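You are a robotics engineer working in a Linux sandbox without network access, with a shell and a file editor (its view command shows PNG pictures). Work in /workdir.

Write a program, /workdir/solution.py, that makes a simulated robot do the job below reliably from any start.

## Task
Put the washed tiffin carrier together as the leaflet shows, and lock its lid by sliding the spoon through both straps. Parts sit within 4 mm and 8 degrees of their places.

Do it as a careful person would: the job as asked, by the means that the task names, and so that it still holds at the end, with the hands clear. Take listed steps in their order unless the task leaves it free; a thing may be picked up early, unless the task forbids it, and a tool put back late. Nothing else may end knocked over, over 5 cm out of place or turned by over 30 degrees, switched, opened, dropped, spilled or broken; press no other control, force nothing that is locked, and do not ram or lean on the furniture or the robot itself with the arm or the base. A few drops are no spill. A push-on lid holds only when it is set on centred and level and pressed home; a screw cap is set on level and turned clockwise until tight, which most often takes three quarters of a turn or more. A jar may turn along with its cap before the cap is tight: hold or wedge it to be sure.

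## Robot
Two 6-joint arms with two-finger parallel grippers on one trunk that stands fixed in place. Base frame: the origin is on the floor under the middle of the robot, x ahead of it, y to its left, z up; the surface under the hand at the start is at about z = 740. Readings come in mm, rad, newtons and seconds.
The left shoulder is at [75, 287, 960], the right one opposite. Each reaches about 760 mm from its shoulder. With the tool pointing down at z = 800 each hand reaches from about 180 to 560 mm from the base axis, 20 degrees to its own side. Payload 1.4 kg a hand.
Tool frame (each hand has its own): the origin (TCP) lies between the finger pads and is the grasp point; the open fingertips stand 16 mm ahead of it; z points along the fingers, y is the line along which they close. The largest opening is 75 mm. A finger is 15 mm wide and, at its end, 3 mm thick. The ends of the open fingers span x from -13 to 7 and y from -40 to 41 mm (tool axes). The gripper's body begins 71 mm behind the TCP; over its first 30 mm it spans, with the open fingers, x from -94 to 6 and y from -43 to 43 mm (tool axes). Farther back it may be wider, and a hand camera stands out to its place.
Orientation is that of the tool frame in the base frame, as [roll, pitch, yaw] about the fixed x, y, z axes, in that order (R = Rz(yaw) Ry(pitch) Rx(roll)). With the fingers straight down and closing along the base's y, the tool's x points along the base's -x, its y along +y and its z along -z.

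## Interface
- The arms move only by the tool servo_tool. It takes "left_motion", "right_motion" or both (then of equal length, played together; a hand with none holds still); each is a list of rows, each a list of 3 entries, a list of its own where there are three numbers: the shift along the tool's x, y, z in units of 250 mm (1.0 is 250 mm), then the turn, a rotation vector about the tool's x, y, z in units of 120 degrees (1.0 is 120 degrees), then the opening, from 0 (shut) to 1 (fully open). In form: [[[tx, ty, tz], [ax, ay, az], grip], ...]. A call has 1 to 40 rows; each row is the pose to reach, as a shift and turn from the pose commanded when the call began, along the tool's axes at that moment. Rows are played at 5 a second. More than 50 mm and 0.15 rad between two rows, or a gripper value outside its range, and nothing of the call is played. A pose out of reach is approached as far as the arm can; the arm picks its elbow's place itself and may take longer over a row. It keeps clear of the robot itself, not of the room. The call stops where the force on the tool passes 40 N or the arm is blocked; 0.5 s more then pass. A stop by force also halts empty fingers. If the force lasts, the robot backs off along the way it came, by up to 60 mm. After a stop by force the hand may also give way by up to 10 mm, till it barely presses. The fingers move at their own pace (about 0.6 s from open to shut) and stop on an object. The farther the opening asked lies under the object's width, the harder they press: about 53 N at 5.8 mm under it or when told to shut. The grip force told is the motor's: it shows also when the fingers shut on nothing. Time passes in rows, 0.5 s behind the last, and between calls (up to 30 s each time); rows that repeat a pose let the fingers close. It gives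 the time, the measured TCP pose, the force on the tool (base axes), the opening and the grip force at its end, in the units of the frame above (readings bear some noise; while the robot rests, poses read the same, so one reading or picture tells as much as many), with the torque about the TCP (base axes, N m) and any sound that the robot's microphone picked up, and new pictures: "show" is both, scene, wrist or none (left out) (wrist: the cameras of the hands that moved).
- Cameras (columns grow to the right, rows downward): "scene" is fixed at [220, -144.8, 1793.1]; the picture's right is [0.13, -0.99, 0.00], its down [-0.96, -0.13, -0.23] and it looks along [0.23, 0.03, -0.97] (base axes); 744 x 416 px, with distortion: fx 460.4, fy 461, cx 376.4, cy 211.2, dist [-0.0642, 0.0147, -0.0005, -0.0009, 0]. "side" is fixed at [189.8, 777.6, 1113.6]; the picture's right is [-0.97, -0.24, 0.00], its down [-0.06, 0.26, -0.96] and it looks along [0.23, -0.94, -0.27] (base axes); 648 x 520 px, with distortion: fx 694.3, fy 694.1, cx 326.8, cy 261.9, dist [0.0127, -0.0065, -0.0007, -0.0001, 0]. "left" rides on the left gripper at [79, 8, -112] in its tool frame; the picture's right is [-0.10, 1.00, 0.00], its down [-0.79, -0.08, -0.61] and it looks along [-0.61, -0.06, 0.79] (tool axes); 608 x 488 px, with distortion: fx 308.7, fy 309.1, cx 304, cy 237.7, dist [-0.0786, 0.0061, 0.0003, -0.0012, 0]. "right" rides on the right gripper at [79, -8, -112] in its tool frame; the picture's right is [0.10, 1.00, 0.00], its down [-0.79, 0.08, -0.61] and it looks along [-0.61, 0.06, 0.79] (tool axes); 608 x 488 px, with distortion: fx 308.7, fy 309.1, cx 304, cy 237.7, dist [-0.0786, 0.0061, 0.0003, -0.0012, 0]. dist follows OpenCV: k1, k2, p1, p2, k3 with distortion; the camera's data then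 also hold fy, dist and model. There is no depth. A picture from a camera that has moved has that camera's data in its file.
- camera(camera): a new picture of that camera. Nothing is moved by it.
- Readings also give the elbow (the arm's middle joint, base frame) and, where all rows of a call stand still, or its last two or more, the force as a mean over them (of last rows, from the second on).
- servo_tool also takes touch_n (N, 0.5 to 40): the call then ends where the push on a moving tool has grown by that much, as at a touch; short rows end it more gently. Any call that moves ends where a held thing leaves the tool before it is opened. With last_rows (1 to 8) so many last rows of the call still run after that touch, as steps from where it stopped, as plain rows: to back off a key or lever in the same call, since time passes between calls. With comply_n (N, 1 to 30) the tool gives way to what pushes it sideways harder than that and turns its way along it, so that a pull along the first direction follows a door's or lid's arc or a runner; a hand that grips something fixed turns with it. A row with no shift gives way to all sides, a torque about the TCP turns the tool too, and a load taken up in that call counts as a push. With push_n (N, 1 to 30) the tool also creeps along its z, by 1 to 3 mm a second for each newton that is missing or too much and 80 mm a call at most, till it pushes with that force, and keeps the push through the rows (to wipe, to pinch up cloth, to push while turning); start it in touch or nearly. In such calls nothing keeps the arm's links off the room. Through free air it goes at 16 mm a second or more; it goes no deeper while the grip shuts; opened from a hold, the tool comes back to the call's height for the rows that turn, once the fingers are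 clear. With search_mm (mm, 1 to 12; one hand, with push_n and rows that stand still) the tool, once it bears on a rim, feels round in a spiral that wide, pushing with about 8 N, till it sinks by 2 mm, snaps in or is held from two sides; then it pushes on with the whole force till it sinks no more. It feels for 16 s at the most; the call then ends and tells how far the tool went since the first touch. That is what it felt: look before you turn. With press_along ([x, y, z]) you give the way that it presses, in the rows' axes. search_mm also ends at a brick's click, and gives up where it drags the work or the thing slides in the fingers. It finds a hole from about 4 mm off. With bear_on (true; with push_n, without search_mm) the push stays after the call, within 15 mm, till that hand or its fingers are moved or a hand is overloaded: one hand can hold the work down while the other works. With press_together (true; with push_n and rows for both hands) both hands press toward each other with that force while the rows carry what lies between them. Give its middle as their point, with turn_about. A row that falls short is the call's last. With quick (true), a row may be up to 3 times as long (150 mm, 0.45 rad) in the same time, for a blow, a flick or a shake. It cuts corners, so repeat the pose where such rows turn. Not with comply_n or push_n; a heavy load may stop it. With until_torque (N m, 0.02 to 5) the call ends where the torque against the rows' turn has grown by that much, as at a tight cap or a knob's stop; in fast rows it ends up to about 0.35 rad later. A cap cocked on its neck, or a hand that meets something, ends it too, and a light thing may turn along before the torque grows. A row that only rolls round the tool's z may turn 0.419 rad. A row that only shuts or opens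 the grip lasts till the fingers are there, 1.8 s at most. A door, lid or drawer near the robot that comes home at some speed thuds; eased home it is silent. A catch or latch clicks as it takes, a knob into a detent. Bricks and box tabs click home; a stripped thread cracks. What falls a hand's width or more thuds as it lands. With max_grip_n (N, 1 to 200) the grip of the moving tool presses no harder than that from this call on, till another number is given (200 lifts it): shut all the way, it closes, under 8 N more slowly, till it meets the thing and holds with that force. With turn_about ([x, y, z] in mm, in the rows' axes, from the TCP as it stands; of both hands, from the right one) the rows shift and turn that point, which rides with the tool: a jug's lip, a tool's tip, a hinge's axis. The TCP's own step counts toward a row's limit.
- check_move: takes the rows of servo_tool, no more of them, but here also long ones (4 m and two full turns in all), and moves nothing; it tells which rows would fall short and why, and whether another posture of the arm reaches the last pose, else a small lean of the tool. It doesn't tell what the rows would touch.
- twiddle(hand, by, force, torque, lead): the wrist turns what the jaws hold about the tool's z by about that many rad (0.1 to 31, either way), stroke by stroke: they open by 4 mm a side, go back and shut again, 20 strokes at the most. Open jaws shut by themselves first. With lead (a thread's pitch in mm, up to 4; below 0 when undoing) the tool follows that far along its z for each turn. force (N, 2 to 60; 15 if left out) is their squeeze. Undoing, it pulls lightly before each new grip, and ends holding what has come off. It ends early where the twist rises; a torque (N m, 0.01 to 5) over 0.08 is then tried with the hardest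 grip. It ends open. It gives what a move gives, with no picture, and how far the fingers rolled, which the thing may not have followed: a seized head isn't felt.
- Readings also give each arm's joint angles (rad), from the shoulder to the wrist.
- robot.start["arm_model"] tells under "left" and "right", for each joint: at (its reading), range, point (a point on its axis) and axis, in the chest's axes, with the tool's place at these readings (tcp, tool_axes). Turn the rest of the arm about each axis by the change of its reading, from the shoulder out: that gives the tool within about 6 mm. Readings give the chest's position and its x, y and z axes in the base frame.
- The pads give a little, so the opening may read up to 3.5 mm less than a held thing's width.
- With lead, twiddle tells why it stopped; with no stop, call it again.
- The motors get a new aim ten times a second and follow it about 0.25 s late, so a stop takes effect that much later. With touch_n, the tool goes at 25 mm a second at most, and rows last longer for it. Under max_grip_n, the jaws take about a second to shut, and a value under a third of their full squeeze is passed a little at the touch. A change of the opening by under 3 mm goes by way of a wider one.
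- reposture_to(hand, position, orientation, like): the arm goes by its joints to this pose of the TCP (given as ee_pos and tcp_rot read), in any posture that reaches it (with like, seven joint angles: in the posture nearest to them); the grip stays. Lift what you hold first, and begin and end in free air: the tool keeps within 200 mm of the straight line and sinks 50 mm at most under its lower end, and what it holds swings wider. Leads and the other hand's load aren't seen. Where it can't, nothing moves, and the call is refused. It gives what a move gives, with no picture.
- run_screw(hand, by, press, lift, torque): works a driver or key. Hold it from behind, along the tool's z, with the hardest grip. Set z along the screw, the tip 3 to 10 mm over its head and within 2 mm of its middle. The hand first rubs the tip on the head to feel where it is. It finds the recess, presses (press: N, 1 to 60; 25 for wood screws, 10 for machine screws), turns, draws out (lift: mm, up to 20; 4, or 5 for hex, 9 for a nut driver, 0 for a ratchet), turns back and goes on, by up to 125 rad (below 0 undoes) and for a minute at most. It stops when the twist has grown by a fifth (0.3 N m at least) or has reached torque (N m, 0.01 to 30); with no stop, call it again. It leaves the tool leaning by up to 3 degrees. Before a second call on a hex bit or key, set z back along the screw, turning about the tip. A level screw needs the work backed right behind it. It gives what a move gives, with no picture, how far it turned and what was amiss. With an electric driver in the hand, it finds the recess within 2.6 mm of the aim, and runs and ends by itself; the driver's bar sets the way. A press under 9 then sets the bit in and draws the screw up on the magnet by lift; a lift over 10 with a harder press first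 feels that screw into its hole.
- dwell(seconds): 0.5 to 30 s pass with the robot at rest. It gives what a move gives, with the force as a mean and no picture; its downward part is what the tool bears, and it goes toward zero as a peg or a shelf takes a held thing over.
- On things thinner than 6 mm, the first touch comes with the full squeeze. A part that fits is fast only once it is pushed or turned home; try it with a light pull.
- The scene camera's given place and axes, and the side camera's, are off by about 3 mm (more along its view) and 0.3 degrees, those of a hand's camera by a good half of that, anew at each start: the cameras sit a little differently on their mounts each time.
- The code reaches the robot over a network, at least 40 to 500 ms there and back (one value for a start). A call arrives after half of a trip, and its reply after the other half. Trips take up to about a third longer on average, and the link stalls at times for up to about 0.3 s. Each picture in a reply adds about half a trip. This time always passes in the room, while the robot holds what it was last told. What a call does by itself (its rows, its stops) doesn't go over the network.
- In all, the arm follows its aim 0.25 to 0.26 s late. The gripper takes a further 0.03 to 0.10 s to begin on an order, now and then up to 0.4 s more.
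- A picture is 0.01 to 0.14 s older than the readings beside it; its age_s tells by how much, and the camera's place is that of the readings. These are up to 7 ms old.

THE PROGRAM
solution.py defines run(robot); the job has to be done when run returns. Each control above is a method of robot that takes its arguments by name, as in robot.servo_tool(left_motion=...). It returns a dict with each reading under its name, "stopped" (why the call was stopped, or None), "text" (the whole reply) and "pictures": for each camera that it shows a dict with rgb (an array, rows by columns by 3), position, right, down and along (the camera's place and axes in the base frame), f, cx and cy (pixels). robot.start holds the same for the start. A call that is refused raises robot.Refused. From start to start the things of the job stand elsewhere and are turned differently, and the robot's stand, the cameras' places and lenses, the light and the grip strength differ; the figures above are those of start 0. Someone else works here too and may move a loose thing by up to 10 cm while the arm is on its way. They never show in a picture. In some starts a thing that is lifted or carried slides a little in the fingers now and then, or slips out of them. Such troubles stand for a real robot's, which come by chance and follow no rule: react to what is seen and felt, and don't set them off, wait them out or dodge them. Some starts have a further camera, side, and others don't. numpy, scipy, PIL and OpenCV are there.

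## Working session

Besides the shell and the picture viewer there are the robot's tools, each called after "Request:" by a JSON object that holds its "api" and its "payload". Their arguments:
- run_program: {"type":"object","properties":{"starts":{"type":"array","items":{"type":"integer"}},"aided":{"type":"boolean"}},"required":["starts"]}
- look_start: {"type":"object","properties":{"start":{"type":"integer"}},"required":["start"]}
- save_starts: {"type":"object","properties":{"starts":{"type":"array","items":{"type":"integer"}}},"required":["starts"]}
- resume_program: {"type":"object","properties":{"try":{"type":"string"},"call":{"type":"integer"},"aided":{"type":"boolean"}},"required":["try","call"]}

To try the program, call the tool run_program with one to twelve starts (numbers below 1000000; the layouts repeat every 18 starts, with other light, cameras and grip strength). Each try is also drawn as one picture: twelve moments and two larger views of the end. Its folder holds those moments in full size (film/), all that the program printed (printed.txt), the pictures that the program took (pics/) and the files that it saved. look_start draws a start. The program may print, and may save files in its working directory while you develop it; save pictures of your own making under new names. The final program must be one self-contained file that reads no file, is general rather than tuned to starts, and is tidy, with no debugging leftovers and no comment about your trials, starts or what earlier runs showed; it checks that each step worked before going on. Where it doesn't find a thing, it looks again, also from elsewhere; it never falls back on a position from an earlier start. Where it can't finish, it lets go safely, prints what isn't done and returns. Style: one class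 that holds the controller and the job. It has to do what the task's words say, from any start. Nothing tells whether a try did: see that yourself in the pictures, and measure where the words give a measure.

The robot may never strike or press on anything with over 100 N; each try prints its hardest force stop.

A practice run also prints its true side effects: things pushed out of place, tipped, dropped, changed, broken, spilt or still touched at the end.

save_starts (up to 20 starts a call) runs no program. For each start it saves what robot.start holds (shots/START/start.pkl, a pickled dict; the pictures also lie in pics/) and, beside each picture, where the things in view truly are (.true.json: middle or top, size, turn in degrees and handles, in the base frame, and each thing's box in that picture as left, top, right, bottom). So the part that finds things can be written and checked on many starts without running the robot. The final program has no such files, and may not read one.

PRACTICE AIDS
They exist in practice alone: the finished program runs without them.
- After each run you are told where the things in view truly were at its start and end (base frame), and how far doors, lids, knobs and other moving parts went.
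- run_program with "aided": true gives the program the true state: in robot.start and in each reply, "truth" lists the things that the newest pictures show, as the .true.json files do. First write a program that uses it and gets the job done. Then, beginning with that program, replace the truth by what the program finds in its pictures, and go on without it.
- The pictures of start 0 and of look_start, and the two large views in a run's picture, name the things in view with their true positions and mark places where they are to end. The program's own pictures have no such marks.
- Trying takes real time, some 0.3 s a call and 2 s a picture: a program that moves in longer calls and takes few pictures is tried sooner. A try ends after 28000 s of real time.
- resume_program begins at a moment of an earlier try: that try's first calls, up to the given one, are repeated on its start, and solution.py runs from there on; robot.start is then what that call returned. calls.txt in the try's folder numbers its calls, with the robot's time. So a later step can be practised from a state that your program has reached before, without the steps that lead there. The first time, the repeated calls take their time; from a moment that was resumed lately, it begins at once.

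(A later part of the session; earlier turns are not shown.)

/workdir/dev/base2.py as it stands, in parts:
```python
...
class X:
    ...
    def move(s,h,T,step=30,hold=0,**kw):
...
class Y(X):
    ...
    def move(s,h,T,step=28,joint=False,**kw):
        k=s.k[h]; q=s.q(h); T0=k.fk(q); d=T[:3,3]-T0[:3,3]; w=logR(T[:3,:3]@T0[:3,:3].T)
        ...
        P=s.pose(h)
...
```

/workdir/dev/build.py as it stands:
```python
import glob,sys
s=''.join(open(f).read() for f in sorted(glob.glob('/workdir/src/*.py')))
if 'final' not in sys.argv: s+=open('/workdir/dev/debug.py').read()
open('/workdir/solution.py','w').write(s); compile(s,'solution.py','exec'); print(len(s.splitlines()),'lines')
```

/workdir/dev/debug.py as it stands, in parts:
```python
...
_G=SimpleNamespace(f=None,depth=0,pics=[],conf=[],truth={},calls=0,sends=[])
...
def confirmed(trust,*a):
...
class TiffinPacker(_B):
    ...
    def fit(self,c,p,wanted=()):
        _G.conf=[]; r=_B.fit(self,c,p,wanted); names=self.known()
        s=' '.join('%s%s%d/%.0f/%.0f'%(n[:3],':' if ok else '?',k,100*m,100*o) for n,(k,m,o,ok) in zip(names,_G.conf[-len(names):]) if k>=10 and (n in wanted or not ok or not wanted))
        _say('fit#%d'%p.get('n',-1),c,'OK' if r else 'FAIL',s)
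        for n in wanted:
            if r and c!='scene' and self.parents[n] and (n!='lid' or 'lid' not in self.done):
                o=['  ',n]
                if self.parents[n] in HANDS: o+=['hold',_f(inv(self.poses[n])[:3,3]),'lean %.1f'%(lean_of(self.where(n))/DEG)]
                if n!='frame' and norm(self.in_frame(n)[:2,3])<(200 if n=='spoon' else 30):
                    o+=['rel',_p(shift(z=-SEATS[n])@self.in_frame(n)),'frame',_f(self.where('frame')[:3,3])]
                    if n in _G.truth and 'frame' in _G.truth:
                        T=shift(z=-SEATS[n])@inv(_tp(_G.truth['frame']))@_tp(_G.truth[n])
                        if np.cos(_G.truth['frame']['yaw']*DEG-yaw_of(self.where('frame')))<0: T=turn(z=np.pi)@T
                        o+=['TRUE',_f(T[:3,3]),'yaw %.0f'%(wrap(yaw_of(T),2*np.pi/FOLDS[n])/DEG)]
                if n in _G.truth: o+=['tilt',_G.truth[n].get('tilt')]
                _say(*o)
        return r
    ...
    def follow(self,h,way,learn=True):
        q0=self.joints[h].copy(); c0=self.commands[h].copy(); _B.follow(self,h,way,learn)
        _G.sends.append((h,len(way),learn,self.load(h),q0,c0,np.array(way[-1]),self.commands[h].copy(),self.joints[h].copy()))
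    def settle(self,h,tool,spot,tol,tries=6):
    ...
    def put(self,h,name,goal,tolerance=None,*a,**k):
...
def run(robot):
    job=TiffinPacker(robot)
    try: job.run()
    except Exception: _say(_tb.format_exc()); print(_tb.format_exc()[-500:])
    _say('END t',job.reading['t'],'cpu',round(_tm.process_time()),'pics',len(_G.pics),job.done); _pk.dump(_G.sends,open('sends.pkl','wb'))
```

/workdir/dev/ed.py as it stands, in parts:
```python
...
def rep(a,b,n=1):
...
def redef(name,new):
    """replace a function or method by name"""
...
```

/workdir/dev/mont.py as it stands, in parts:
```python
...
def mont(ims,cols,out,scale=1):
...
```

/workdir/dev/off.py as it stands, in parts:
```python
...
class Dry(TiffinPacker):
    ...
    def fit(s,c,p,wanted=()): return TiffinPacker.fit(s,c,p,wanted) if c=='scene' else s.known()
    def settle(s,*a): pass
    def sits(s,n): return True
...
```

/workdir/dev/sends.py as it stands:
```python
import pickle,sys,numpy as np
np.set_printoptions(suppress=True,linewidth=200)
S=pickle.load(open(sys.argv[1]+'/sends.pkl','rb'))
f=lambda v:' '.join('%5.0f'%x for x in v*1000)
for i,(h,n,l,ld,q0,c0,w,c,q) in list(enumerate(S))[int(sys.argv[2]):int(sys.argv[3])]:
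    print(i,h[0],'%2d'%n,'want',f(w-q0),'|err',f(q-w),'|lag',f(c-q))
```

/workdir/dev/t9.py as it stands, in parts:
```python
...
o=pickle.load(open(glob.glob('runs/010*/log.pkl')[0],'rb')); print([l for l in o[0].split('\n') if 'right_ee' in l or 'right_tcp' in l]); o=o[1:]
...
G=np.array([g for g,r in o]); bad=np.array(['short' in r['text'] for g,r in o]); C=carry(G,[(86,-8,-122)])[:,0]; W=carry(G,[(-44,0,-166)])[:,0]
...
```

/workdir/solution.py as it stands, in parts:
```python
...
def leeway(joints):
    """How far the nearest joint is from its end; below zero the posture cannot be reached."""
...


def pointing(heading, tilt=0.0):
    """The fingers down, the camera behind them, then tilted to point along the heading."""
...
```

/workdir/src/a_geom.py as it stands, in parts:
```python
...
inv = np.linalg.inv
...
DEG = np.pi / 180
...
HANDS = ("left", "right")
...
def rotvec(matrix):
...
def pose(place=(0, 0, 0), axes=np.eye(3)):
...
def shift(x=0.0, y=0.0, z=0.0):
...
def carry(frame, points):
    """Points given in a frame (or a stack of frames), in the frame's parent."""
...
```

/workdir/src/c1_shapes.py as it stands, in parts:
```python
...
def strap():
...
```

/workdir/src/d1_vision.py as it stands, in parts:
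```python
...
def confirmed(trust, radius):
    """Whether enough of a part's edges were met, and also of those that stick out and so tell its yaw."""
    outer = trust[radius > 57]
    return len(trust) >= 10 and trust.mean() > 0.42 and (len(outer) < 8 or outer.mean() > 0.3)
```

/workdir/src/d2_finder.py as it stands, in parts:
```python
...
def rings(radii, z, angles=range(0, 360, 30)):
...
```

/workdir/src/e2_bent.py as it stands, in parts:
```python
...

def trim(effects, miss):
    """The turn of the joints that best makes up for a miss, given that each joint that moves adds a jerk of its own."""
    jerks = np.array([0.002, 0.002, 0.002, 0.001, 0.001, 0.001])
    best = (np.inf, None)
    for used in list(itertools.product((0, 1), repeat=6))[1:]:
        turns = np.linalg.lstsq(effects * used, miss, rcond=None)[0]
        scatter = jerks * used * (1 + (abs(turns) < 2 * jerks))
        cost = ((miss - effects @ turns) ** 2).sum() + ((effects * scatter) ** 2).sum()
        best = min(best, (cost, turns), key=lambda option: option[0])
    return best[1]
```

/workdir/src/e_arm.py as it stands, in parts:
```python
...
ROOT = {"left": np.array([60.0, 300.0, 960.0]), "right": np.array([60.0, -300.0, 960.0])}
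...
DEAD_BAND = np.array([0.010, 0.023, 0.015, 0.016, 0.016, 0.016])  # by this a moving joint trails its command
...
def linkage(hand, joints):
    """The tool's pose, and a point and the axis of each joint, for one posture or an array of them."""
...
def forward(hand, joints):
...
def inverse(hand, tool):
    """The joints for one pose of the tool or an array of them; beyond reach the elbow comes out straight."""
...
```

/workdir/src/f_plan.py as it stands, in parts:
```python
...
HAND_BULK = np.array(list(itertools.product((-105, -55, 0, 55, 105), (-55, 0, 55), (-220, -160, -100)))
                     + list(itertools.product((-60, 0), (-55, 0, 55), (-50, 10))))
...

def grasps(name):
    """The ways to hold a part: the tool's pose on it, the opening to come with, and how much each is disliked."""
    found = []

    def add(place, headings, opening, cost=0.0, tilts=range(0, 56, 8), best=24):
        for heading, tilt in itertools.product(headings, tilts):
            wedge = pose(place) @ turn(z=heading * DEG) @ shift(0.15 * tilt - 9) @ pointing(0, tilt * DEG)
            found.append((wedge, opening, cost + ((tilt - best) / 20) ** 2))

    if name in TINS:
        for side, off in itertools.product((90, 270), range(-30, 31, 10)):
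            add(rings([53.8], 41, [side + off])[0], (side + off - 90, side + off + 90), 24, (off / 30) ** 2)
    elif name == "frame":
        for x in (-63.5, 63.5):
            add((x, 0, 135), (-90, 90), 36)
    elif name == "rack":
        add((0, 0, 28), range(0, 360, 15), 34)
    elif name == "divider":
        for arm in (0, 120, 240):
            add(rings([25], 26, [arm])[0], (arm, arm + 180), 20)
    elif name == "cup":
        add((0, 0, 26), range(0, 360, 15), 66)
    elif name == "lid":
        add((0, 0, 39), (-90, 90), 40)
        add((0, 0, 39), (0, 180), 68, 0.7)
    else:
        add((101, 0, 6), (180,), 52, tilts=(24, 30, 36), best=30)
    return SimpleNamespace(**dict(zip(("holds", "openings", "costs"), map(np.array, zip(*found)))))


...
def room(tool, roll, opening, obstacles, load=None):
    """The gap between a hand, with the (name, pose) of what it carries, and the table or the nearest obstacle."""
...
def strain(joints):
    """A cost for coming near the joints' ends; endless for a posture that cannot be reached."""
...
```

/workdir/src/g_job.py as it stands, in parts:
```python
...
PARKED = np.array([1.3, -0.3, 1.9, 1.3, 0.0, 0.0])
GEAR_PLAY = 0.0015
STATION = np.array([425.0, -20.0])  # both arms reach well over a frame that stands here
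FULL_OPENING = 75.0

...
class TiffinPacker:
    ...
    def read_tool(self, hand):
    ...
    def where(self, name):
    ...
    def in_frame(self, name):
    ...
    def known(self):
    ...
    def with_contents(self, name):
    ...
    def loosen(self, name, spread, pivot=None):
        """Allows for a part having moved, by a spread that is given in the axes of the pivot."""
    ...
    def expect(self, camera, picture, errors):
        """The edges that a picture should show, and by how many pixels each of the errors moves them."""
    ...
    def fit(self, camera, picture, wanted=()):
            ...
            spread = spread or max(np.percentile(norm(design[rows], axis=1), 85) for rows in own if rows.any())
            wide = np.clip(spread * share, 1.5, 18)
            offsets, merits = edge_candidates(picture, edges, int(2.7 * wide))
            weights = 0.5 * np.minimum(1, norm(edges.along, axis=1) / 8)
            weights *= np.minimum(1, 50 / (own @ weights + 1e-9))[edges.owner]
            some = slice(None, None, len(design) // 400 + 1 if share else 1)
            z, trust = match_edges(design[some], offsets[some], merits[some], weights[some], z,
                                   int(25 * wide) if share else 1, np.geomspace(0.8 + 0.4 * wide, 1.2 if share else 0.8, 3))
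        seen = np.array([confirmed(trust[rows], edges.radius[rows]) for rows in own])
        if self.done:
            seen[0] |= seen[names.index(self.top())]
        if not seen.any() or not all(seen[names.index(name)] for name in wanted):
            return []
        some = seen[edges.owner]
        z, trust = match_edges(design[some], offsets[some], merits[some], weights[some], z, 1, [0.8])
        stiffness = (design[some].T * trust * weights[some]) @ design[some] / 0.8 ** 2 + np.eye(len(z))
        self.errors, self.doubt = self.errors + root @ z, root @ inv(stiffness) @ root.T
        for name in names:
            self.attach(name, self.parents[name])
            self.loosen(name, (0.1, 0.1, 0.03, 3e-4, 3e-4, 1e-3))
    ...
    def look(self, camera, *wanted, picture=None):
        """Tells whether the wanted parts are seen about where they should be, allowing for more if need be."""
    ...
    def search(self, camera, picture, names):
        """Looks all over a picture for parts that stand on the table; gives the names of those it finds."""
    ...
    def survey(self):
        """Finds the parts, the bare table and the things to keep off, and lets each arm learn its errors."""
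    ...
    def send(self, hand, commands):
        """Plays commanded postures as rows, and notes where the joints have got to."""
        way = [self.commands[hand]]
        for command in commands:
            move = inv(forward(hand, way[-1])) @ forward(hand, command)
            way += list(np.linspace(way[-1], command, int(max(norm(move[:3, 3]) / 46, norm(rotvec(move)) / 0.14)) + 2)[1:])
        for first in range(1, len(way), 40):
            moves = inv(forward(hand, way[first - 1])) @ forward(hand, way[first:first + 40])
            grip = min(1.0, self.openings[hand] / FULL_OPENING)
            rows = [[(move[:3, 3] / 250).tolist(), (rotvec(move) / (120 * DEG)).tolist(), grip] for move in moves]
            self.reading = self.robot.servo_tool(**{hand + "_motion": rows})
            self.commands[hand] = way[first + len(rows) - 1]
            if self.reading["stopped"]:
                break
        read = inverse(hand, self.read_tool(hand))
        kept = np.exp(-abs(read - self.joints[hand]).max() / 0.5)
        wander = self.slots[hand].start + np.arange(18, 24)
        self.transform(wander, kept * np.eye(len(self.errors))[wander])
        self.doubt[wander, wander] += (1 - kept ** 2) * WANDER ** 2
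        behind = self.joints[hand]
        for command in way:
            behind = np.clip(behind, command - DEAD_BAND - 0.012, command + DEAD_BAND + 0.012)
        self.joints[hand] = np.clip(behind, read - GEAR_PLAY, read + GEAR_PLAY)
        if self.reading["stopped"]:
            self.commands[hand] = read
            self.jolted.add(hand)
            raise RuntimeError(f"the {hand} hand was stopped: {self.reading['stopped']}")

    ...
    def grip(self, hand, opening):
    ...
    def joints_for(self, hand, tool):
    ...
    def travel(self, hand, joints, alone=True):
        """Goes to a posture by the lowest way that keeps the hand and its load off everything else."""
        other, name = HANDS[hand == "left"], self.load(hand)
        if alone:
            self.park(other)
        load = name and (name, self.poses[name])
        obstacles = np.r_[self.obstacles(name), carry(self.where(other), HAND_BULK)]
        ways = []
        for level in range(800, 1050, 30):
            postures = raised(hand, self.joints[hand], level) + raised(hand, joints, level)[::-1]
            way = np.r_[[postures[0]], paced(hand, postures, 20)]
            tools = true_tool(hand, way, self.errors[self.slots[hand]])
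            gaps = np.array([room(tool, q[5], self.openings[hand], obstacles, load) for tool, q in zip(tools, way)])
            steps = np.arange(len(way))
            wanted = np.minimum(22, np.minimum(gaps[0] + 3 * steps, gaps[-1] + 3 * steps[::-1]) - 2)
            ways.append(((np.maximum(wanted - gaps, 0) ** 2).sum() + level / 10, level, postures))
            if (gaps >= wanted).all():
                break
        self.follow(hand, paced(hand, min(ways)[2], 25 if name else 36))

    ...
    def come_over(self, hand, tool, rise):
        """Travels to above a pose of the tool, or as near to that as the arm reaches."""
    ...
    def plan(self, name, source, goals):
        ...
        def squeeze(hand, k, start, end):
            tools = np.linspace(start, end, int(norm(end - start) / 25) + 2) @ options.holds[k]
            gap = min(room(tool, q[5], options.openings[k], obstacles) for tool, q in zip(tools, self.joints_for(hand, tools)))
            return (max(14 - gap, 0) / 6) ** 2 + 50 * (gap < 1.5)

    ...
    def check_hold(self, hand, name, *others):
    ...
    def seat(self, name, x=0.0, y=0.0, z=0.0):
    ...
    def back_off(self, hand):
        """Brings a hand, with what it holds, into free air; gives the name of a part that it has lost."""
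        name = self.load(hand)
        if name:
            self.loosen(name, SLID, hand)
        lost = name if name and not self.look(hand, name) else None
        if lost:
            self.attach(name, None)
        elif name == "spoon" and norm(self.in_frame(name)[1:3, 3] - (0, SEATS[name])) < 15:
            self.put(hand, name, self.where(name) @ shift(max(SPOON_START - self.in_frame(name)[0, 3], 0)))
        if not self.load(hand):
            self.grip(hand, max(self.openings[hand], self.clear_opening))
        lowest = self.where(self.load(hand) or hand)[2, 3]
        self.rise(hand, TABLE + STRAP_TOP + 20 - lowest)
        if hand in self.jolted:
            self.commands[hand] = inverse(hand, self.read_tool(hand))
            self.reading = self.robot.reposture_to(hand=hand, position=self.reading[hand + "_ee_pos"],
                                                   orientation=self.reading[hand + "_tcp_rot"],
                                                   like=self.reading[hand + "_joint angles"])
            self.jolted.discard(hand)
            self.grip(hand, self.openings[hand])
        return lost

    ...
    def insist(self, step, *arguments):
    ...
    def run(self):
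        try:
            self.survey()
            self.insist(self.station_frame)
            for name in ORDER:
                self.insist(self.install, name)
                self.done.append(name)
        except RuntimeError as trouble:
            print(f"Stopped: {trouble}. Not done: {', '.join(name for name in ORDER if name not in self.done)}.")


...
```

View /workdir/v/a.png

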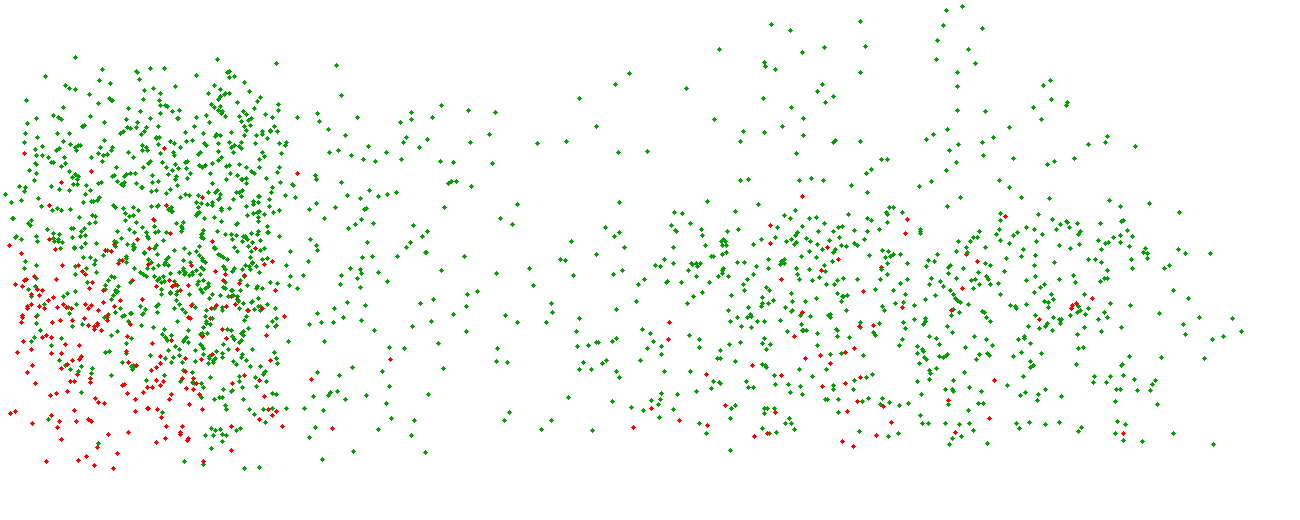

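```bash
cd /workdir && cat >> dev/t9.py <<'EOF'
Q=inverse('right',G)
def trunk(x0,z0,z1,yw,r):
    return np.array([(x,y,z) for x,z in [(x0,z) for z in np.linspace(z0,z1,4)]+[(x,z1) for x in np.linspace(20,x0,7)] for y in np.arange(-yw,yw+1,15)]+[(60+r*np.cos(a),-300+r*np.sin(a),z) for a in np.arange(-2.4,2.5,.4) for z in range(900,1000,20)])
for p in [(140,850,895,450,45),(150,840,900,450,45),(160,830,900,450,50),(160,830,910,480,50),(165,830,915,480,60),(155,800,905,510,55)]:
    Tk=trunk(*p); g=np.array([room(a,q[5],37,Tk) for a,q in zip(G,Q)])
    print(p,[(t,int((bad&(g>t)).sum()),int((~bad&(g<=t)).sum())) for t in (0,2,5,10,20,30)])
for i in np.flatnonzero(bad&(g>2))[:12]: print(G[i][:3,3].round(),C[i].round(),Q[i],g[i].round(),re.search(r'short by [\d.]+',o[i][1]['text']).group())
T=pose([302.4, -383.6, 791],Rotation.from_euler('xyz',[-3.136, 0.426, 2.859]).as_matrix()); print(carry(T,(86,-8,-122)),room(T,0,24,Tk))
EOF
python3 dev/t9.py | tail -n +4
```

```text
(140, 850, 895, 450, 45) [(0, 79, 32), (2, 67, 39), (5, 50, 47), (10, 36, 69), (20, 13, 121), (30, 4, 160)]
(150, 840, 900, 450, 45) [(0, 53, 48), (2, 48, 59), (5, 36, 78), (10, 11, 102), (20, 7, 160), (30, 1, 221)]
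(160, 830, 900, 450, 50) [(0, 36, 64), (2, 24, 85), (5, 15, 105), (10, 10, 133), (20, 3, 201), (30, 0, 266)]
(160, 830, 910, 480, 50) [(0, 20, 92), (2, 15, 116), (5, 10, 135), (10, 7, 169), (20, 2, 235), (30, 0, 312)]
(165, 830, 915, 480, 60) [(0, 14, 116), (2, 8, 132), (5, 7, 168), (10, 4, 203), (20, 1, 282), (30, 0, 350)]
(155, 800, 905, 510, 55) [(0, 36, 72), (2, 23, 90), (5, 12, 118), (10, 9, 149), (20, 4, 207), (30, 0, 276)]
[ 196. -483.  886.] [ 111. -370.  934.] [-0.91 -0.54  2.67  0.38  0.04  0.05] 3.0 short by 93.0
[ 232. -394.  789.] [ 205. -519.  867.] [-0.62  0.11  2.56  0.62 -0.38 -1.94] 20.0 short by 4.0
[ 174. -263.  939.] [ 248. -331. 1049.] [ 0.51 -0.64  2.41  1.4  -0.12 -1.82] 18.0 short by 6.0
[ 203. -200.  828.] [ 127. -126.  934.] [ 0.53 -0.2   2.62  0.68  0.17  1.37] 3.0 short by 11.0
[ 164. -237.  903.] [ 213. -366.  960.] [ 0.11 -0.56  2.54  1.28 -0.55 -1.79] 5.0 short by 22.0
[189.  16. 859.] [310. -66. 888.] [ 0.94  0.34  1.98  0.8  -0.76 -1.55] 3.0 short by 21.0
[ 147. -312.  954.] [  66. -369. 1066.] [ 0.01 -0.69  2.36  1.37 -0.05 -0.52] 13.0 short by 6.0
[ 224. -115.  811.] [ 223. -263.  835.] [ 0.55 -0.1   2.82 -0.11 -0.62 -0.78] 20.0 short by 17.0
[ 291. -342.  773.] [ 179. -297.  862.] [-0.17  0.14  2.63  0.06  0.09  0.27] 5.0 short by 3.0
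[ 182. -265.  898.] [  92. -169.  969.] [ 0.56 -0.64  2.58  1.14  0.46  1.42] 3.0 short by 13.0
[ 231. -265. 1002.] [  83. -281. 1021.] [ 0.36 -1.    2.42  0.92  0.23  0.22] 24.0 short by 5.0
[ 207. -190.  839.] [ 258. -327.  870.] [ 0.19 -0.14  2.62  0.76 -0.74 -1.72] 12.0 short by 4.0
[ 176.72 -354.73  866.6 ] 2.6496353059027307
```

```bash
cd /workdir && python3 - <<'EOF'
exec(open('/workdir/dev/ed.py').read())
import re
s=open('src/f_plan.py').read(); i=s.index('TRUNK ='); j=s.index('def grasps')
s=s[:i]+'''TRUNK = np.array([(x, y, z) for x, z in ((60, 900), (100, 900), (150, 900), (150, 870), (150, 845)) for y in range(-460, 461, 20)]
                 + [ROOT[hand] + point for hand in HANDS for z in (-40, -10, 20) for point in rings([48], z)])
WEIGHTS = {"frame": 2.3, "green": 1.5, "yellow": 1.5, "red": 1.5, "rack": 0.6, "divider": 0.2, "cup": 0.2, "lid": 1.0, "spoon": 0.2}


'''+s[j:]; open('src/f_plan.py','w').write(s)
rep('''            if self.reading["stopped"]:
                break
''','''            if "out of reach" in self.reading["text"]:
                self.jolted.add(hand)
            if self.reading["stopped"]:
                break
''')
redef('follow','''
    def sag(self, hand, joints):
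        """How far the weight of what a hand carries pulls each joint from its command."""
        name = self.load(hand)
        if not name:
            return np.zeros(6)
        weight = sum(WEIGHTS[part] for part in self.with_contents(name))
        return weight * levers(*linkage(hand, joints), self.poses[name][:3, 3]) / STIFFNESS

    def follow(self, hand, way, learn=True):
        """Moves through postures, leading each joint by as much as its friction holds it back."""
        commands, last, sense = [self.commands[hand]], self.joints[hand], np.zeros(6)
        for joints in way:
            moving = abs(joints - last) > np.where(np.sign(joints - last) == sense, 0, 0.0008)
            sense, last = np.where(moving, np.sign(joints - last), sense), np.where(moving, joints, last)
            lead = np.where(sense > 0, self.leads[hand][1], -self.leads[hand][0])
            commands.append(np.where(moving, joints + lead - self.sag(hand, joints), commands[-1]))
        self.send(hand, commands[1:] + commands[-1:] * 4)
        if learn and hand not in self.jolted:
            short = np.clip((way[-1] - self.joints[hand]) * sense, -0.008, 0.008)
            leads = self.leads[hand] + 0.6 * short * np.array([sense < 0, sense > 0])
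            self.leads[hand] = np.clip(leads, DEAD_BAND - 0.02, DEAD_BAND + 0.02)

    def resync(self, hand):
        """After a stop it is not known what the arm was last told, so it is told to be where it is."""
        if hand in self.jolted:
            here = self.read_tool(hand)
            try:
                self.reading = self.robot.reposture_to(hand=hand, position=self.reading[hand + "_ee_pos"],
                                                       orientation=self.reading[hand + "_tcp_rot"],
                                                       like=self.reading[hand + "_joint angles"])
            except self.robot.Refused:
                return
            self.commands[hand] = inverse(hand, here)
            self.jolted.discard(hand)
            self.grip(hand, self.openings[hand])

    def meets_body(self, hand, tool):
        """Whether the robot would hold a hand back from a pose, or from just beyond it, to spare its own body."""
        if carry(tool, HAND_BULK)[:, 0].min() > 230:
            return False
        row = as_row(inv(forward(hand, self.commands[hand])) @ shift(-10, 0, -8) @ forward(hand, self.joints_for(hand, tool)), 1.0)
        return "robot's body" in self.robot.check_move(**{hand + "_motion": [row]})["text"]
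''')
rep("rows = [[(move[:3, 3] / 250).tolist(), (rotvec(move) / (120 * DEG)).tolist(), grip] for move in moves]","rows = [as_row(move, grip) for move in moves]")
rep("def trim(",'''def as_row(move, grip):
    return [(move[:3, 3] / 250).tolist(), (rotvec(move) / (120 * DEG)).tolist(), grip]


def trim(''')
redef('levers','''
def levers(tool, points, axes, centre=(-44, 0, -100)):
    """The lever about each joint of a weight at a point in the tool's axes, by default the hand's own."""
    return (np.cross(carry(tool, [centre]) - points, (0, 0, -1)) * axes).sum(-1)
''')
rep("GEAR_PLAY = 0.0015\n","GEAR_PLAY = 0.0015\nSTIFFNESS = np.array([80, 80, 80, 10, 10, 10]) * 1000.0  # N mm per rad\n")
s=open('src/g_job.py').read(); i=s.index("        if hand in self.jolted:\n            self.commands[hand] = inverse(hand, self.read_tool"); j=s.index("        return lost")
open('src/g_job.py','w').write(s[:i]+s[j:])
rep('''        load = name and (name, self.poses[name])
''','''        self.resync(hand)
        load = name and (name, self.poses[name])
''')
rep("            return (max(14 - gap, 0) / 6) ** 2 + 50 * (gap < 1.5)","            return (max(14 - gap, 0) / 6) ** 2 + 50 * (gap < 1.5 or self.meets_body(hand, tools[0]))")
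rep("_G.sends.append((h,len(way),learn,self.load(h),","_G.sends.append((h,len(way),learn and h not in self.jolted,self.load(h) and (self.load(h),self.poses[self.load(h)]),")
rep("self.joints[h].copy()))","self.joints[h].copy(),np.array(way)))")
EOF
sed -i 's/w,c,q) in/w,c,q,way) in/' dev/sends.py; sed -i 's/^    def settle(s,\*a): pass/    def settle(s,*a): pass\n    def meets_body(s,*a): return False/' dev/off.py; python3 dev/build.py; python3 dev/off.py 0
```

```text
1495 lines
0 ['green', 'rack', 'yellow', 'divider', 'red', 'cup', 'lid', 'spoon'] 11
```

Request:
{"api": "run_program", "payload": {"starts": [0], "aided": true}}

```text
start 0: the program ran to its end; ended at 739 s after 552 calls; force stops 0; side effects: none; picture: runs/011_start0/film.png
truly, at the start (base frame, mm): tiffin frame middle [544.0, -24.0, 820.0], turned 166.0 degrees; green tin middle [330.0, -329.0, 763.0], turned -8.0 degrees; yellow tin middle [508.0, 186.0, 763.0], turned 142.0 degrees; red tin middle [327.0, 101.0, 763.0], turned 86.0 degrees; rice rack middle [385.0, -51.0, 755.0], turned -166.0 degrees; divider middle [371.0, -184.0, 755.0], turned -19.0 degrees; sauce cup middle [512.0, -215.0, 754.0], turned 177.0 degrees; tiffin lid middle [532.0, -333.0, 762.0], turned 4.0 degrees; long spoon middle [277.0, -135.0, 757.0], turned -87.0 degrees; spoon rest middle [277.0, -132.0, 748.0], turned -87.0 degrees; thumb nut middle [306.0, 330.0, 748.0], turned -90.0 degrees; new washer middle [391.0, 325.0, 759.0], turned -90.0 degrees; knurled headgear middle [476.0, 315.0, 778.0], turned -90.0 degrees
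truly, at the end (base frame, mm): tiffin frame middle [426.0, 116.0, 820.0], turned 93.0 degrees; green tin middle [425.0, 116.0, 767.0], turned 93.0 degrees; yellow tin middle [427.0, 116.0, 809.0], turned 93.0 degrees; red tin middle [426.0, 116.0, 851.0], turned 93.0 degrees; rice rack middle [426.0, 116.0, 766.0], turned 107.0 degrees; divider middle [417.0, 122.0, 808.0], turned 153.0 degrees; sauce cup middle [428.0, 115.0, 849.0], turned 164.0 degrees; tiffin lid middle [427.0, 118.0, 890.0], turned 93.0 degrees; long spoon middle [433.0, -30.0, 846.0], turned -87.0 degrees; spoon rest middle [277.0, -132.0, 748.0], turned -87.0 degrees; cross handle middle [311.0, 575.0, 746.0], turned -75.0 degrees; thumb nut middle [306.0, 330.0, 748.0], turned -90.0 degrees; new washer middle [391.0, 325.0, 759.0], turned -90.0 degrees
lost sight of the divider or the frame
lost sight of the divider or the frame
the spoon is not seen in the frame
no way to take the spoon
no way to take the spoon
no way to take the spoon
Stopped: too many tries. Not done: spoon.
```

```bash
cd /workdir && awk '/install green/,/install rack/' runs/011_start0/log.txt | cut -c1-150 | sed 's/  */ /g'; echo ....; awk '/install divider/,/install red/' runs/011_start0/log.txt | grep -v "settle\|plan" | cut -c1-150 | sed 's/  */ /g' | head -24;  echo ....;  awk '/install spoon/,/recover/' runs/011_start0/log.txt | cut -c1-160 | sed 's/  */ /g' | head -42
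```

```text
> install green c49 t112
 > pick green c49 t112
 plan green ('0.3', 'right', '[15 -52 41]', 'tilt 24', '[426 -18 744]') 0.1s
 fit#13 right OK gre:122/70/81
 fit#14 right OK gre:125/69/84
 settle [1.1 0.1 0.4][0.2 0.6 -0.3]
 grip right 0 -> 3.4 53.2
 fit#15 right OK gre:107/69/79
 green hold [16.2 -51.3 41.8] lean 2.2 tilt 3
 plan green ('0.4', 'right', '[16 -51 42]', 'tilt 25', '[426 -18 744]') 0.0s
 > lower right green c57 t128
 fit#16 right OK fra:27/83/76 gre:107/69/75
 green hold [16.1 -51.2 41.7] lean 0.6 rel [0.2 -0.1 183.1][0.5 0.2 -0.1] frame [425.5 -17.9 740.1] TRUE [1.0 -1.0 185.6] yaw 0 tilt 1
 settle [-0.8 1.1 1.5][0.5 0.6 -0.0]
 > thread right green c60 t138
 settle [-2.6 1.7 4.5][0.7 0.5 0.2] x2 [-0.3 1.2 -0.6][0.7 -0.1 0.1]
 fit#17 right OK fra:31/81/75 gre:104/69/76
 green hold [15.8 -51.1 41.4] lean 0.6 rel [0.4 1.4 126.7][0.6 -0.1 0.1] frame [425.5 -17.9 740.1] TRUE [0.0 1.0 129.6] yaw 1 tilt 1
 settle [0.3 0.4 -0.2][0.0 0.1 0.0]
 put [-0.3 0.2 0.1][0.1 -0.1 -0.1] F [0.2, 0.3, 1.0]
 fit#18 right OK fra:29/78/69 gre:103/69/76
 green hold [15.8 -51.1 41.5] lean 0.2 rel [0.1 0.3 114.9][0.2 -0.1 -0.2] frame [425.5 -17.7 740.1] TRUE [0.0 0.0 117.6] yaw 0 tilt 1
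 settle [-0.7 0.1 -0.1][0.1 -0.2 0.0]
 fit#19 right OK fra:49/77/73 gre:74/70/80
 green hold [14.9 -51.0 39.9] lean 1.2 rel [-0.5 0.1 50.6][0.3 1.1 0.1] frame [425.6 -17.8 740.1] TRUE [0.0 0.0 50.6] yaw 1 tilt 1
 settle [1.0 1.1 0.2][-0.0 0.1 0.0] x1 [-0.4 0.5 1.0][-0.3 0.4 -0.1]
 settle [0.7 0.8 1.5][-0.0 -0.0 -0.2]
 fit#20 right OK fra:36/58/72 gre:77/67/81
 green hold [14.9 -50.9 40.2] lean 0.1 rel [2.8 0.6 13.1][0.1 -0.2 -0.4] frame [425.8 -16.5 740.1] TRUE [1.0 1.0 13.6] yaw -1 tilt 0
 settle [2.9 -2.0 -1.2][-0.3 -0.3 -0.1] x1 [0.1 -0.6 -1.6][0.0 0.2 0.2]
 put [0.6 -1.1 2.6][0.0 0.2 -0.0] F [-0.3, -2.0, 4.2]
 grip right 24 -> 24.2 0.0
 fit#21 right OK gre:79/76/83
 green rel [-1.0 -1.1 -0.9][0.1 0.5 0.1] frame [425.7 -17.6 740.1] TRUE [-1.0 -1.0 0.6] yaw 0 tilt 0
> install rack c79 t170
....
> install divider c142 t289
 > pick divider c142 t289
 fit#38 right OK div:54/79/0
 fit#39 right OK div:36/78/0
 grip right 0 -> 2.1 52.5
 fit#40 right OK div:10/78/0
 divider hold [-17.0 29.6 24.4] lean 1.3 tilt 1
 > lower right divider c152 t313
 fit#41 right OK fra:37/72/72 div:11/80/0
 divider hold [34.2 -0.1 24.1] lean 3.4 rel [-3.0 0.2 133.0][0.3 -3.5 0.1] frame [426.7 -17.8 740.0] TRUE [-4.1 0.9 132.5] yaw -1 tilt 5
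 fit#42 right FAIL fra:35/76/76
 fit#42 right FAIL fra:35/76/76
 fit#42 right FAIL fra:35/76/76
 !! lost sight of the divider or the frame
> recover c157 t325
 fit#43 right FAIL 
 fit#43 right FAIL 
 fit#43 right FAIL 
 grip right 20 -> 20.0 0.1
 fit#44 right OK div:42/78/0
 divider rel [-2.6 0.2 -0.6][0.4 -0.2 -0.2] frame [426.4 -18.0 740.0] TRUE [-2.2 -0.1 0.5] yaw -1 tilt 0
 fit#45 scene OK fra:32/78/78 gre:28/70/87 yel:117/81/87 div:30/70/0 red:123/81/88 cup:49/84/0 lid:82/88/88 spo:59/87/87
> install divider c163 t337
 > pick divider c163 t337
....
> install spoon c301 t609
 > pick spoon c301 t609
 plan spoon ('0.0', 'right', '[106 -0 6]', 'tilt 30', '[426 -17 880]') 0.0s
 fit#86 right OK spo:75/87/86
 fit#87 right OK spo:65/83/81
 settle [0.2 -0.1 -0.4][0.1 -0.0 0.4]
 grip right 0 -> 31.2 53.2
 fit#88 right OK spo:48/77/71
 spoon hold [107.1 0.5 6.7] lean 3.5 rel [96.4 -147.1 -85.6][3.6 0.4 3.2] frame [426.8 -17.5 740.0] TRUE [94.5 -146.1 -84.5] yaw 3 tilt 1
 plan spoon ('0.0', 'right', '[107 1 7]', 'tilt 30', '[427 -17 880]') 0.0s
 > slide right spoon c309 t624
 fit#89 right OK lid:31/82/74 spo:48/68/63
 spoon hold [105.9 0.5 6.1] lean 0.3 rel [169.5 -0.0 23.1][-0.2 0.2 -0.1] frame [426.8 -17.5 740.0] TRUE [167.0 -0.3 22.5] yaw 0 tilt 2
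 settle [2.9 -0.0 1.9][0.3 0.0 0.2] x1 [0.6 -1.6 -0.9][-0.1 -0.5 0.4]
 fit#90 right OK lid:24/81/74 spo:48/71/67
 spoon hold [105.1 0.3 5.6] lean 1.0 rel [161.2 -0.8 1.9][-0.8 -0.5 0.2] frame [426.1 -16.2 740.0] TRUE [158.0 -1.1 0.5] yaw 0 tilt 2
 settle [3.2 -0.7 -0.6][-0.2 -0.3 -0.0] x6 [1.1 -0.9 -0.9][-0.1 -0.2 -0.2]
 put [2.2 0.1 0.1][-0.2 -0.2 -0.5] F [2.8, -3.7, 0.1]
 fit#91 right OK lid:22/75/73 spo:48/69/64
 spoon hold [104.3 0.3 5.2] lean 1.1 rel [146.1 -2.3 0.2][-0.9 -0.5 -1.1] frame [426.4 -11.4 740.0] TRUE [152.0 -1.7 -0.5] yaw -1 tilt 1
 settle [-2.9 -2.2 3.2][-0.5 0.9 0.1] x1 [-0.5 -0.4 0.1][-0.0 0.1 0.1]
 fit#92 right OK lid:22/80/84 spo:49/69/63
 spoon hold [103.8 0.3 4.8] lean 0.4 rel [155.6 0.1 2.0][-0.3 -0.1 0.2] frame [426.9 -14.0 740.0] TRUE [161.1 1.5 2.5] yaw 1 tilt 0
 settle [-5.9 -0.8 2.7][-0.0 0.7 0.2] x1 [1.5 -0.8 0.5][-0.2 0.1 -0.2]
 put [2.2 -2.0 -0.7][-0.3 -0.6 0.0] F [2.5, -1.9, 1.1]
 fit#93 right OK lid:20/70/67 spo:51/72/68
 spoon hold [103.3 0.2 4.7] lean 0.9 rel [142.0 -3.1 0.5][-0.6 -0.6 -0.3] frame [426.5 -12.4 740.0] TRUE [147.0 -1.9 0.5] yaw 0 tilt 1
 settle [7.1 1.9 -3.3][0.1 -1.2 -0.5] x6 [2.2 2.3 -3.3][-0.0 -1.0 -0.6]
 fit#94 right FAIL fra?34/24/24 gre?36/8/7 yel?20/25/14 lid?29/39/14 spo:36/59/60
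 fit#94 right OK fra?32/35/35 gre?35/8/8 yel?26/21/29 lid:20/50/36 spo:32/61/60
 spoon hold [106.4 0.2 6.8] lean 2.3 rel [28.7 -4.8 -0.1][2.3 0.2 -1.6] frame [431.7 -13.6 740.0] TRUE [146.0 -2.5 -0.5] yaw -1 tilt 0
 settle [1.6 -0.3 -1.9][-0.5 -0.5 -0.4] x6 [-0.3 0.5 -1.5][-0.2 -0.4 -0.0]
 put [-8.0 0.6 0.7][0.6 0.6 0.6] F [-1.9, -0.8, -1.6]
 fit#95 right FAIL fra?50/31/30 gre?37/8/7 yel?34/19/21 lid?20/41/17 spo:28/60/55
 fit#95 right OK fra?55/34/34 gre?37/8/7 yel?34/19/19 lid:15/80/81 spo:28/61/60
 spoon hold [106.1 0.1 6.8] lean 0.5 rel [5.8 -0.9 0.7][0.5 -0.1 0.2] frame [433.0 -10.8 740.0] TRUE [129.2 -0.9 3.5] yaw 0 tilt 1
 settle [-3.6 -1.8 0.5][-0.1 0.2 0.0] x6 [-0.1 0.1 1.0][0.5 -1.7 -0.4]
 grip right 52 -> 52.0 0.1
 fit#96 right FAIL fra?30/19/19 gre?37/6/3 yel?29/14/17 red?50/15/1 cup?15/6/0 lid?57/26/41 spo?31/17/14
 fit#96 right FAIL fra?31/21/21 gre?35/9/7 yel?38/13/7 red?51/14/0 cup?13/8/0 lid?59/27/29 spo?31/13/13
 fit#96 right FAIL fra?34/22/22 gre?37/5/4 yel?24/17/0 red?53/15/4 cup?11/9/0 lid?57/32/53 spo?28/24/24
 !! the spoon is not seen in the frame
```

```bash
cd /workdir && cat > dev/rl.py <<'EOF'
# replay looks: python3 dev/rl.py RUN n[,n..] [crop x0,y0,x1,y1] [zoom] [raw]
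import sys,os,glob,pickle
os.environ['OPENBLAS_NUM_THREADS']='1'; sys.path.insert(0,'/workdir/dev')
from mont import mont
os.makedirs('/tmp/off',exist_ok=True); os.chdir('/tmp/off')
exec(''.join(open(f).read() for f in sorted(glob.glob('/workdir/src/*.py')))+open('/workdir/dev/debug.py').read())
np.set_printoptions(suppress=True,linewidth=200,precision=2)
def load(run,n):
    c,p,st,tr=pickle.load(open(glob.glob(f'/workdir/runs/{run}*')[0]+'/look%03d.pkl'%n,'rb')); j=object.__new__(TiffinPacker); j.__dict__.update(st); _G.truth=tr
    return j,c,p,tr
def overlay(j,c,p,z=1,crop=None,raw=False):
    im=cv2.resize(p['rgb'][:,:,::-1],None,fx=z,fy=z,interpolation=cv2.INTER_CUBIC)
    if not raw and j.known():
        e=j.expect(c,p,j.errors)[0]
        for a,b in e.pixels:
            a,b=a*.7+b*.3,a*.3+b*.7
            cv2.line(im,tuple(np.round(((a+.5)*z-.5)*16).astype(int)),tuple(np.round(((b+.5)*z-.5)*16).astype(int)),(255,255,0),1,cv2.LINE_AA,4)
    if crop: im=im[int(crop[1]*z):int(crop[3]*z),int(crop[0]*z):int(crop[2]*z)]
    return im
if __name__=='__main__' and len(sys.argv)>2 and sys.argv[0].endswith('rl.py'):
    A=sys.argv; crop=eval(A[3]) if len(A)>3 else None; z=float(A[4]) if len(A)>4 else 1; ims=[]
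    for n in A[2].split(','):
        j,c,p,tr=load(A[1],int(n))
        if 'raw' not in A: j.fit(c,p)
        ims.append(overlay(j,c,p,z,crop,'raw' in A))
    mont(ims,min(len(ims),max(1,1650//ims[0].shape[1])),'/workdir/v/a.png')
EOF
python3 dev/rl.py 011 89,90,91 220,130,400,360 3
```

```text
(no output)
```

View /workdir/v/a.png

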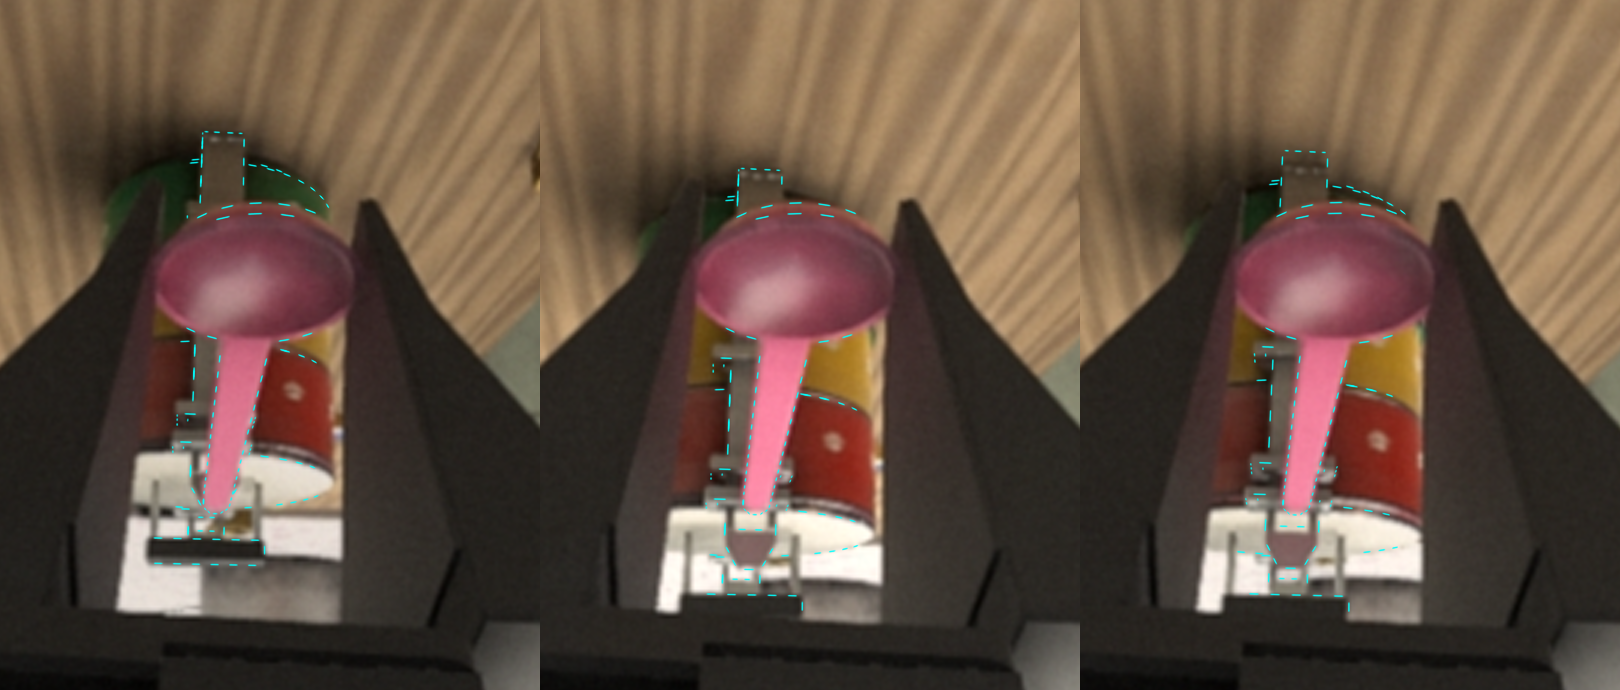

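```bash
cd /workdir && python3 - <<'EOF'
exec(open('/workdir/dev/ed.py').read())
rep('''        seen = np.array([confirmed(trust[rows], edges.radius[rows]) for rows in own])
        if self.done:
            seen[0] |= seen[names.index(self.top())]
''','''        stack = np.isin(names, ["frame", *self.done])
        own[stack] = own[stack].any(0)
        seen = np.array([confirmed(trust[rows], edges.radius[rows]) for rows in own])
''')
rep("trust.mean() > 0.42 and (len(outer) < 8 or outer.mean() > 0.3)","trust.mean() > 0.46 and (len(outer) < 8 or outer.mean() > 0.35)")
rep("add(rings([25], 26, [arm])[0], (arm, arm + 180), 20)","add(rings([27], 26, [arm])[0], (arm,), 20)")
redef('slide','''
    def stand_by(self, helper, hand):
        """Brings the free hand's camera to where it sees both slots from the side."""
        slots = self.seat("spoon", 25)
        tools, costs = [], []
        for bearing, rise, distance, tilt in itertools.product(range(-150, 151, 15), (15, 22, 30), (230, 255, 280), (30, 40, 50, 60)):
            eye = rings([distance * np.cos(rise * DEG)], distance * np.sin(rise * DEG), [bearing])[0]
            tools.append(slots @ pose(eye) @ pointing((bearing + 180) * DEG, tilt * DEG) @ shift(-79, 0, 112))
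            costs.append(((abs(bearing) - 95) / 25) ** 2 + rise / 15 + distance / 60 + max(66 - rise - tilt, 0))
        postures = self.joints_for(helper, np.array(tools))
        others = [carry(self.seat("spoon", x) @ inv(self.poses["spoon"]), HAND_BULK) for x in (0, 80, SPOON_START)]
        obstacles = np.concatenate([self.obstacles(), *others])
        for k in np.argsort(costs + strain(postures)):
            if (leeway(postures[k]) > 0 and room(tools[k], postures[k, 5], FULL_OPENING, obstacles) > 18
                    and not self.meets_body(helper, tools[k])):
                self.openings[helper] = FULL_OPENING
                return self.travel(helper, postures[k], alone=False)
        raise RuntimeError("no place to watch the spoon from")

    def check_spoon(self, hand, helper):
        """Places the spoon by both cameras: its own hand's sees best across, the helper's in height and length."""
        self.loosen("frame", PUSHED)
        self.check_hold(hand, "spoon")
        self.loosen("spoon", (2, 0, 1, 0, 0.02, 0))
        self.loosen("frame", (3, 0, 0.5, 0, 0.005, 0))
        if not self.look(helper, "spoon", "frame"):
            raise RuntimeError("lost sight of the spoon or the frame")

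    def slide(self, hand, name):
        """Slides the held spoon through the near strap, under the handle and through the far strap."""
        tip, helper = shift(-SPOON_TIP), HANDS[hand == "left"]
        self.come_over(hand, self.seat(name, SPOON_START) @ inv(self.poses[name]), 20)
        self.stand_by(helper, hand)
        self.check_spoon(hand, helper)
        for strap_face in (STRAP_OUTSIDE, -STRAP_INSIDE):
            touch = strap_face + SPOON_TIP
            for lift in SLOT_PLAY + np.array([0, 0, 1.2, -1.2]):
                self.put(hand, name, self.seat(name, touch + 12, z=lift), 2 * FOR_TIP, tip, 8)
                self.check_spoon(hand, helper)
                self.put(hand, name, self.seat(name, touch + 5, z=lift), FOR_TIP, tip)
                self.put(hand, name, self.seat(name, touch - 9, z=lift))
                self.check_spoon(hand, helper)
                if self.in_frame(name)[0, 3] < touch - 4:
                    break
            else:
                raise RuntimeError("the spoon does not go into the slot")
        self.put(hand, name, self.seat(name, z=0.5), FOR_PART)
        self.check_spoon(hand, helper)
''')
rep('''            self.survey()
            self.insist(self.station_frame)
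            for name in ORDER:
''','''            self.survey()
            self.insist(self.station_frame)
            for name in ORDER[len(self.done):]:
''')
rep('''    job=TiffinPacker(robot)
''','''    if 'RESUME' in globals():
        job=object.__new__(TiffinPacker); job.__dict__.update(_pk.loads(RESUME)); job.robot=robot; job.survey=lambda:0; job.station_frame=lambda:1
    else: job=TiffinPacker(robot)
''')
rep("if k>=10 and (n in wanted","if k>=10 and n not in self.done and (n in wanted")
EOF
cat > dev/build.py <<'EOF'
import glob,sys,pickle
s=''.join(open(f).read() for f in sorted(glob.glob('/workdir/src/*.py')))
if 'final' not in sys.argv: s+=open('/workdir/dev/debug.py').read()
if 'resume' in sys.argv:
    d=glob.glob(f'/workdir/runs/{sys.argv[2]}*')[0]; n=int(sys.argv[3])
    s+='RESUME=%r\n'%pickle.dumps(pickle.load(open(d+'/look%03d.pkl'%n,'rb'))[2])
    print(d.split('/')[-1],'call',[l for l in open(d+'/calls.txt') if 'camera' in l][n].strip())
open('/workdir/solution.py','w').write(s); compile(s,'solution.py','exec'); print(len(s.splitlines()),'lines')
EOF
python3 dev/build.py; python3 dev/off.py 0; tail -12 /tmp/off/log.txt | grep follow; python3 dev/build.py resume 011 88
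```

```text
1524 lines
0 ['green', 'rack', 'yellow', 'divider', 'red', 'cup', 'lid', 'spoon'] 17
  follow right 17 gap 37 22 59 top 962 
  follow right 17 gap 37 37 99 top 960 lean 0
  follow left 24 gap 99 32 38 top 1019 
  follow right 16 gap 0 0 0 top 888 lean 0
011_start0 call 464 624.3 s camera
1525 lines
```

Request:
{"api": "resume_program", "payload": {"try": "011_start0", "call": 464, "aided": true}}

```text
start 0: the program ran to its end; ended at 636 s after 4 calls; force stops 0; side effects: tf spoon is still touched; picture: runs/012_start0/film.png
truly, at the start (base frame, mm): tiffin frame middle [544.0, -24.0, 820.0], turned 166.0 degrees; green tin middle [330.0, -329.0, 763.0], turned -8.0 degrees; yellow tin middle [508.0, 186.0, 763.0], turned 142.0 degrees; red tin middle [327.0, 101.0, 763.0], turned 86.0 degrees; rice rack middle [385.0, -51.0, 755.0], turned -166.0 degrees; divider middle [371.0, -184.0, 755.0], turned -19.0 degrees; sauce cup middle [512.0, -215.0, 754.0], turned 177.0 degrees; tiffin lid middle [532.0, -333.0, 762.0], turned 4.0 degrees; long spoon middle [277.0, -135.0, 757.0], turned -87.0 degrees; spoon rest middle [277.0, -132.0, 748.0], turned -87.0 degrees; thumb nut middle [306.0, 330.0, 748.0], turned -90.0 degrees; new washer middle [391.0, 325.0, 759.0], turned -90.0 degrees; knurled headgear middle [476.0, 315.0, 778.0], turned -90.0 degrees
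truly, at the end (base frame, mm): tiffin frame middle [424.0, -15.0, 820.0], turned 91.0 degrees; green tin middle [424.0, -14.0, 767.0], turned 91.0 degrees; yellow tin middle [426.0, -14.0, 809.0], turned 91.0 degrees; red tin middle [425.0, -15.0, 851.0], turned 90.0 degrees; rice rack middle [425.0, -15.0, 766.0], turned 105.0 degrees; divider middle [416.0, -8.0, 808.0], turned 150.0 degrees; sauce cup middle [427.0, -16.0, 849.0], turned 162.0 degrees; tiffin lid middle [426.0, -14.0, 890.0], turned 91.0 degrees; long spoon middle [427.0, -204.0, 902.0], turned -89.0 degrees; spoon rest middle [277.0, -132.0, 748.0], turned -87.0 degrees; tiffin leaflet middle [735.0, -100.0, 873.0], turned -90.0 degrees; new washer middle [391.0, 325.0, 759.0], turned -90.0 degrees; thumb nut middle [306.0, 330.0, 748.0], turned -90.0 degrees; knurled headgear middle [476.0, 315.0, 778.0], turned -90.0 degrees
 not self.look(hand, name, *others):
           ~~~~~~~~~^^^^^^^^^^^^^^^^^^^^^
  File "solution.py", line 878, in look
    picture, before = picture or self.picture(camera), self.snapshot()
                                 ~~~~~~~~~~~~^^^^^^^^
  File "solution.py", line 1478, in picture
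    _pk.dump((c,p,st,_G.truth),open('look%03d.pkl'%p['n'],'wb')); _G.pics.append(c)
    ~~~~~~~~^^^^^^^^^^^^^^^^^^^^^^^^^^^^^^^^^^^^^^^^^^^^^^^^^^^^
AttributeError: Can't get local object 'run.<locals>.<lambda>'
```

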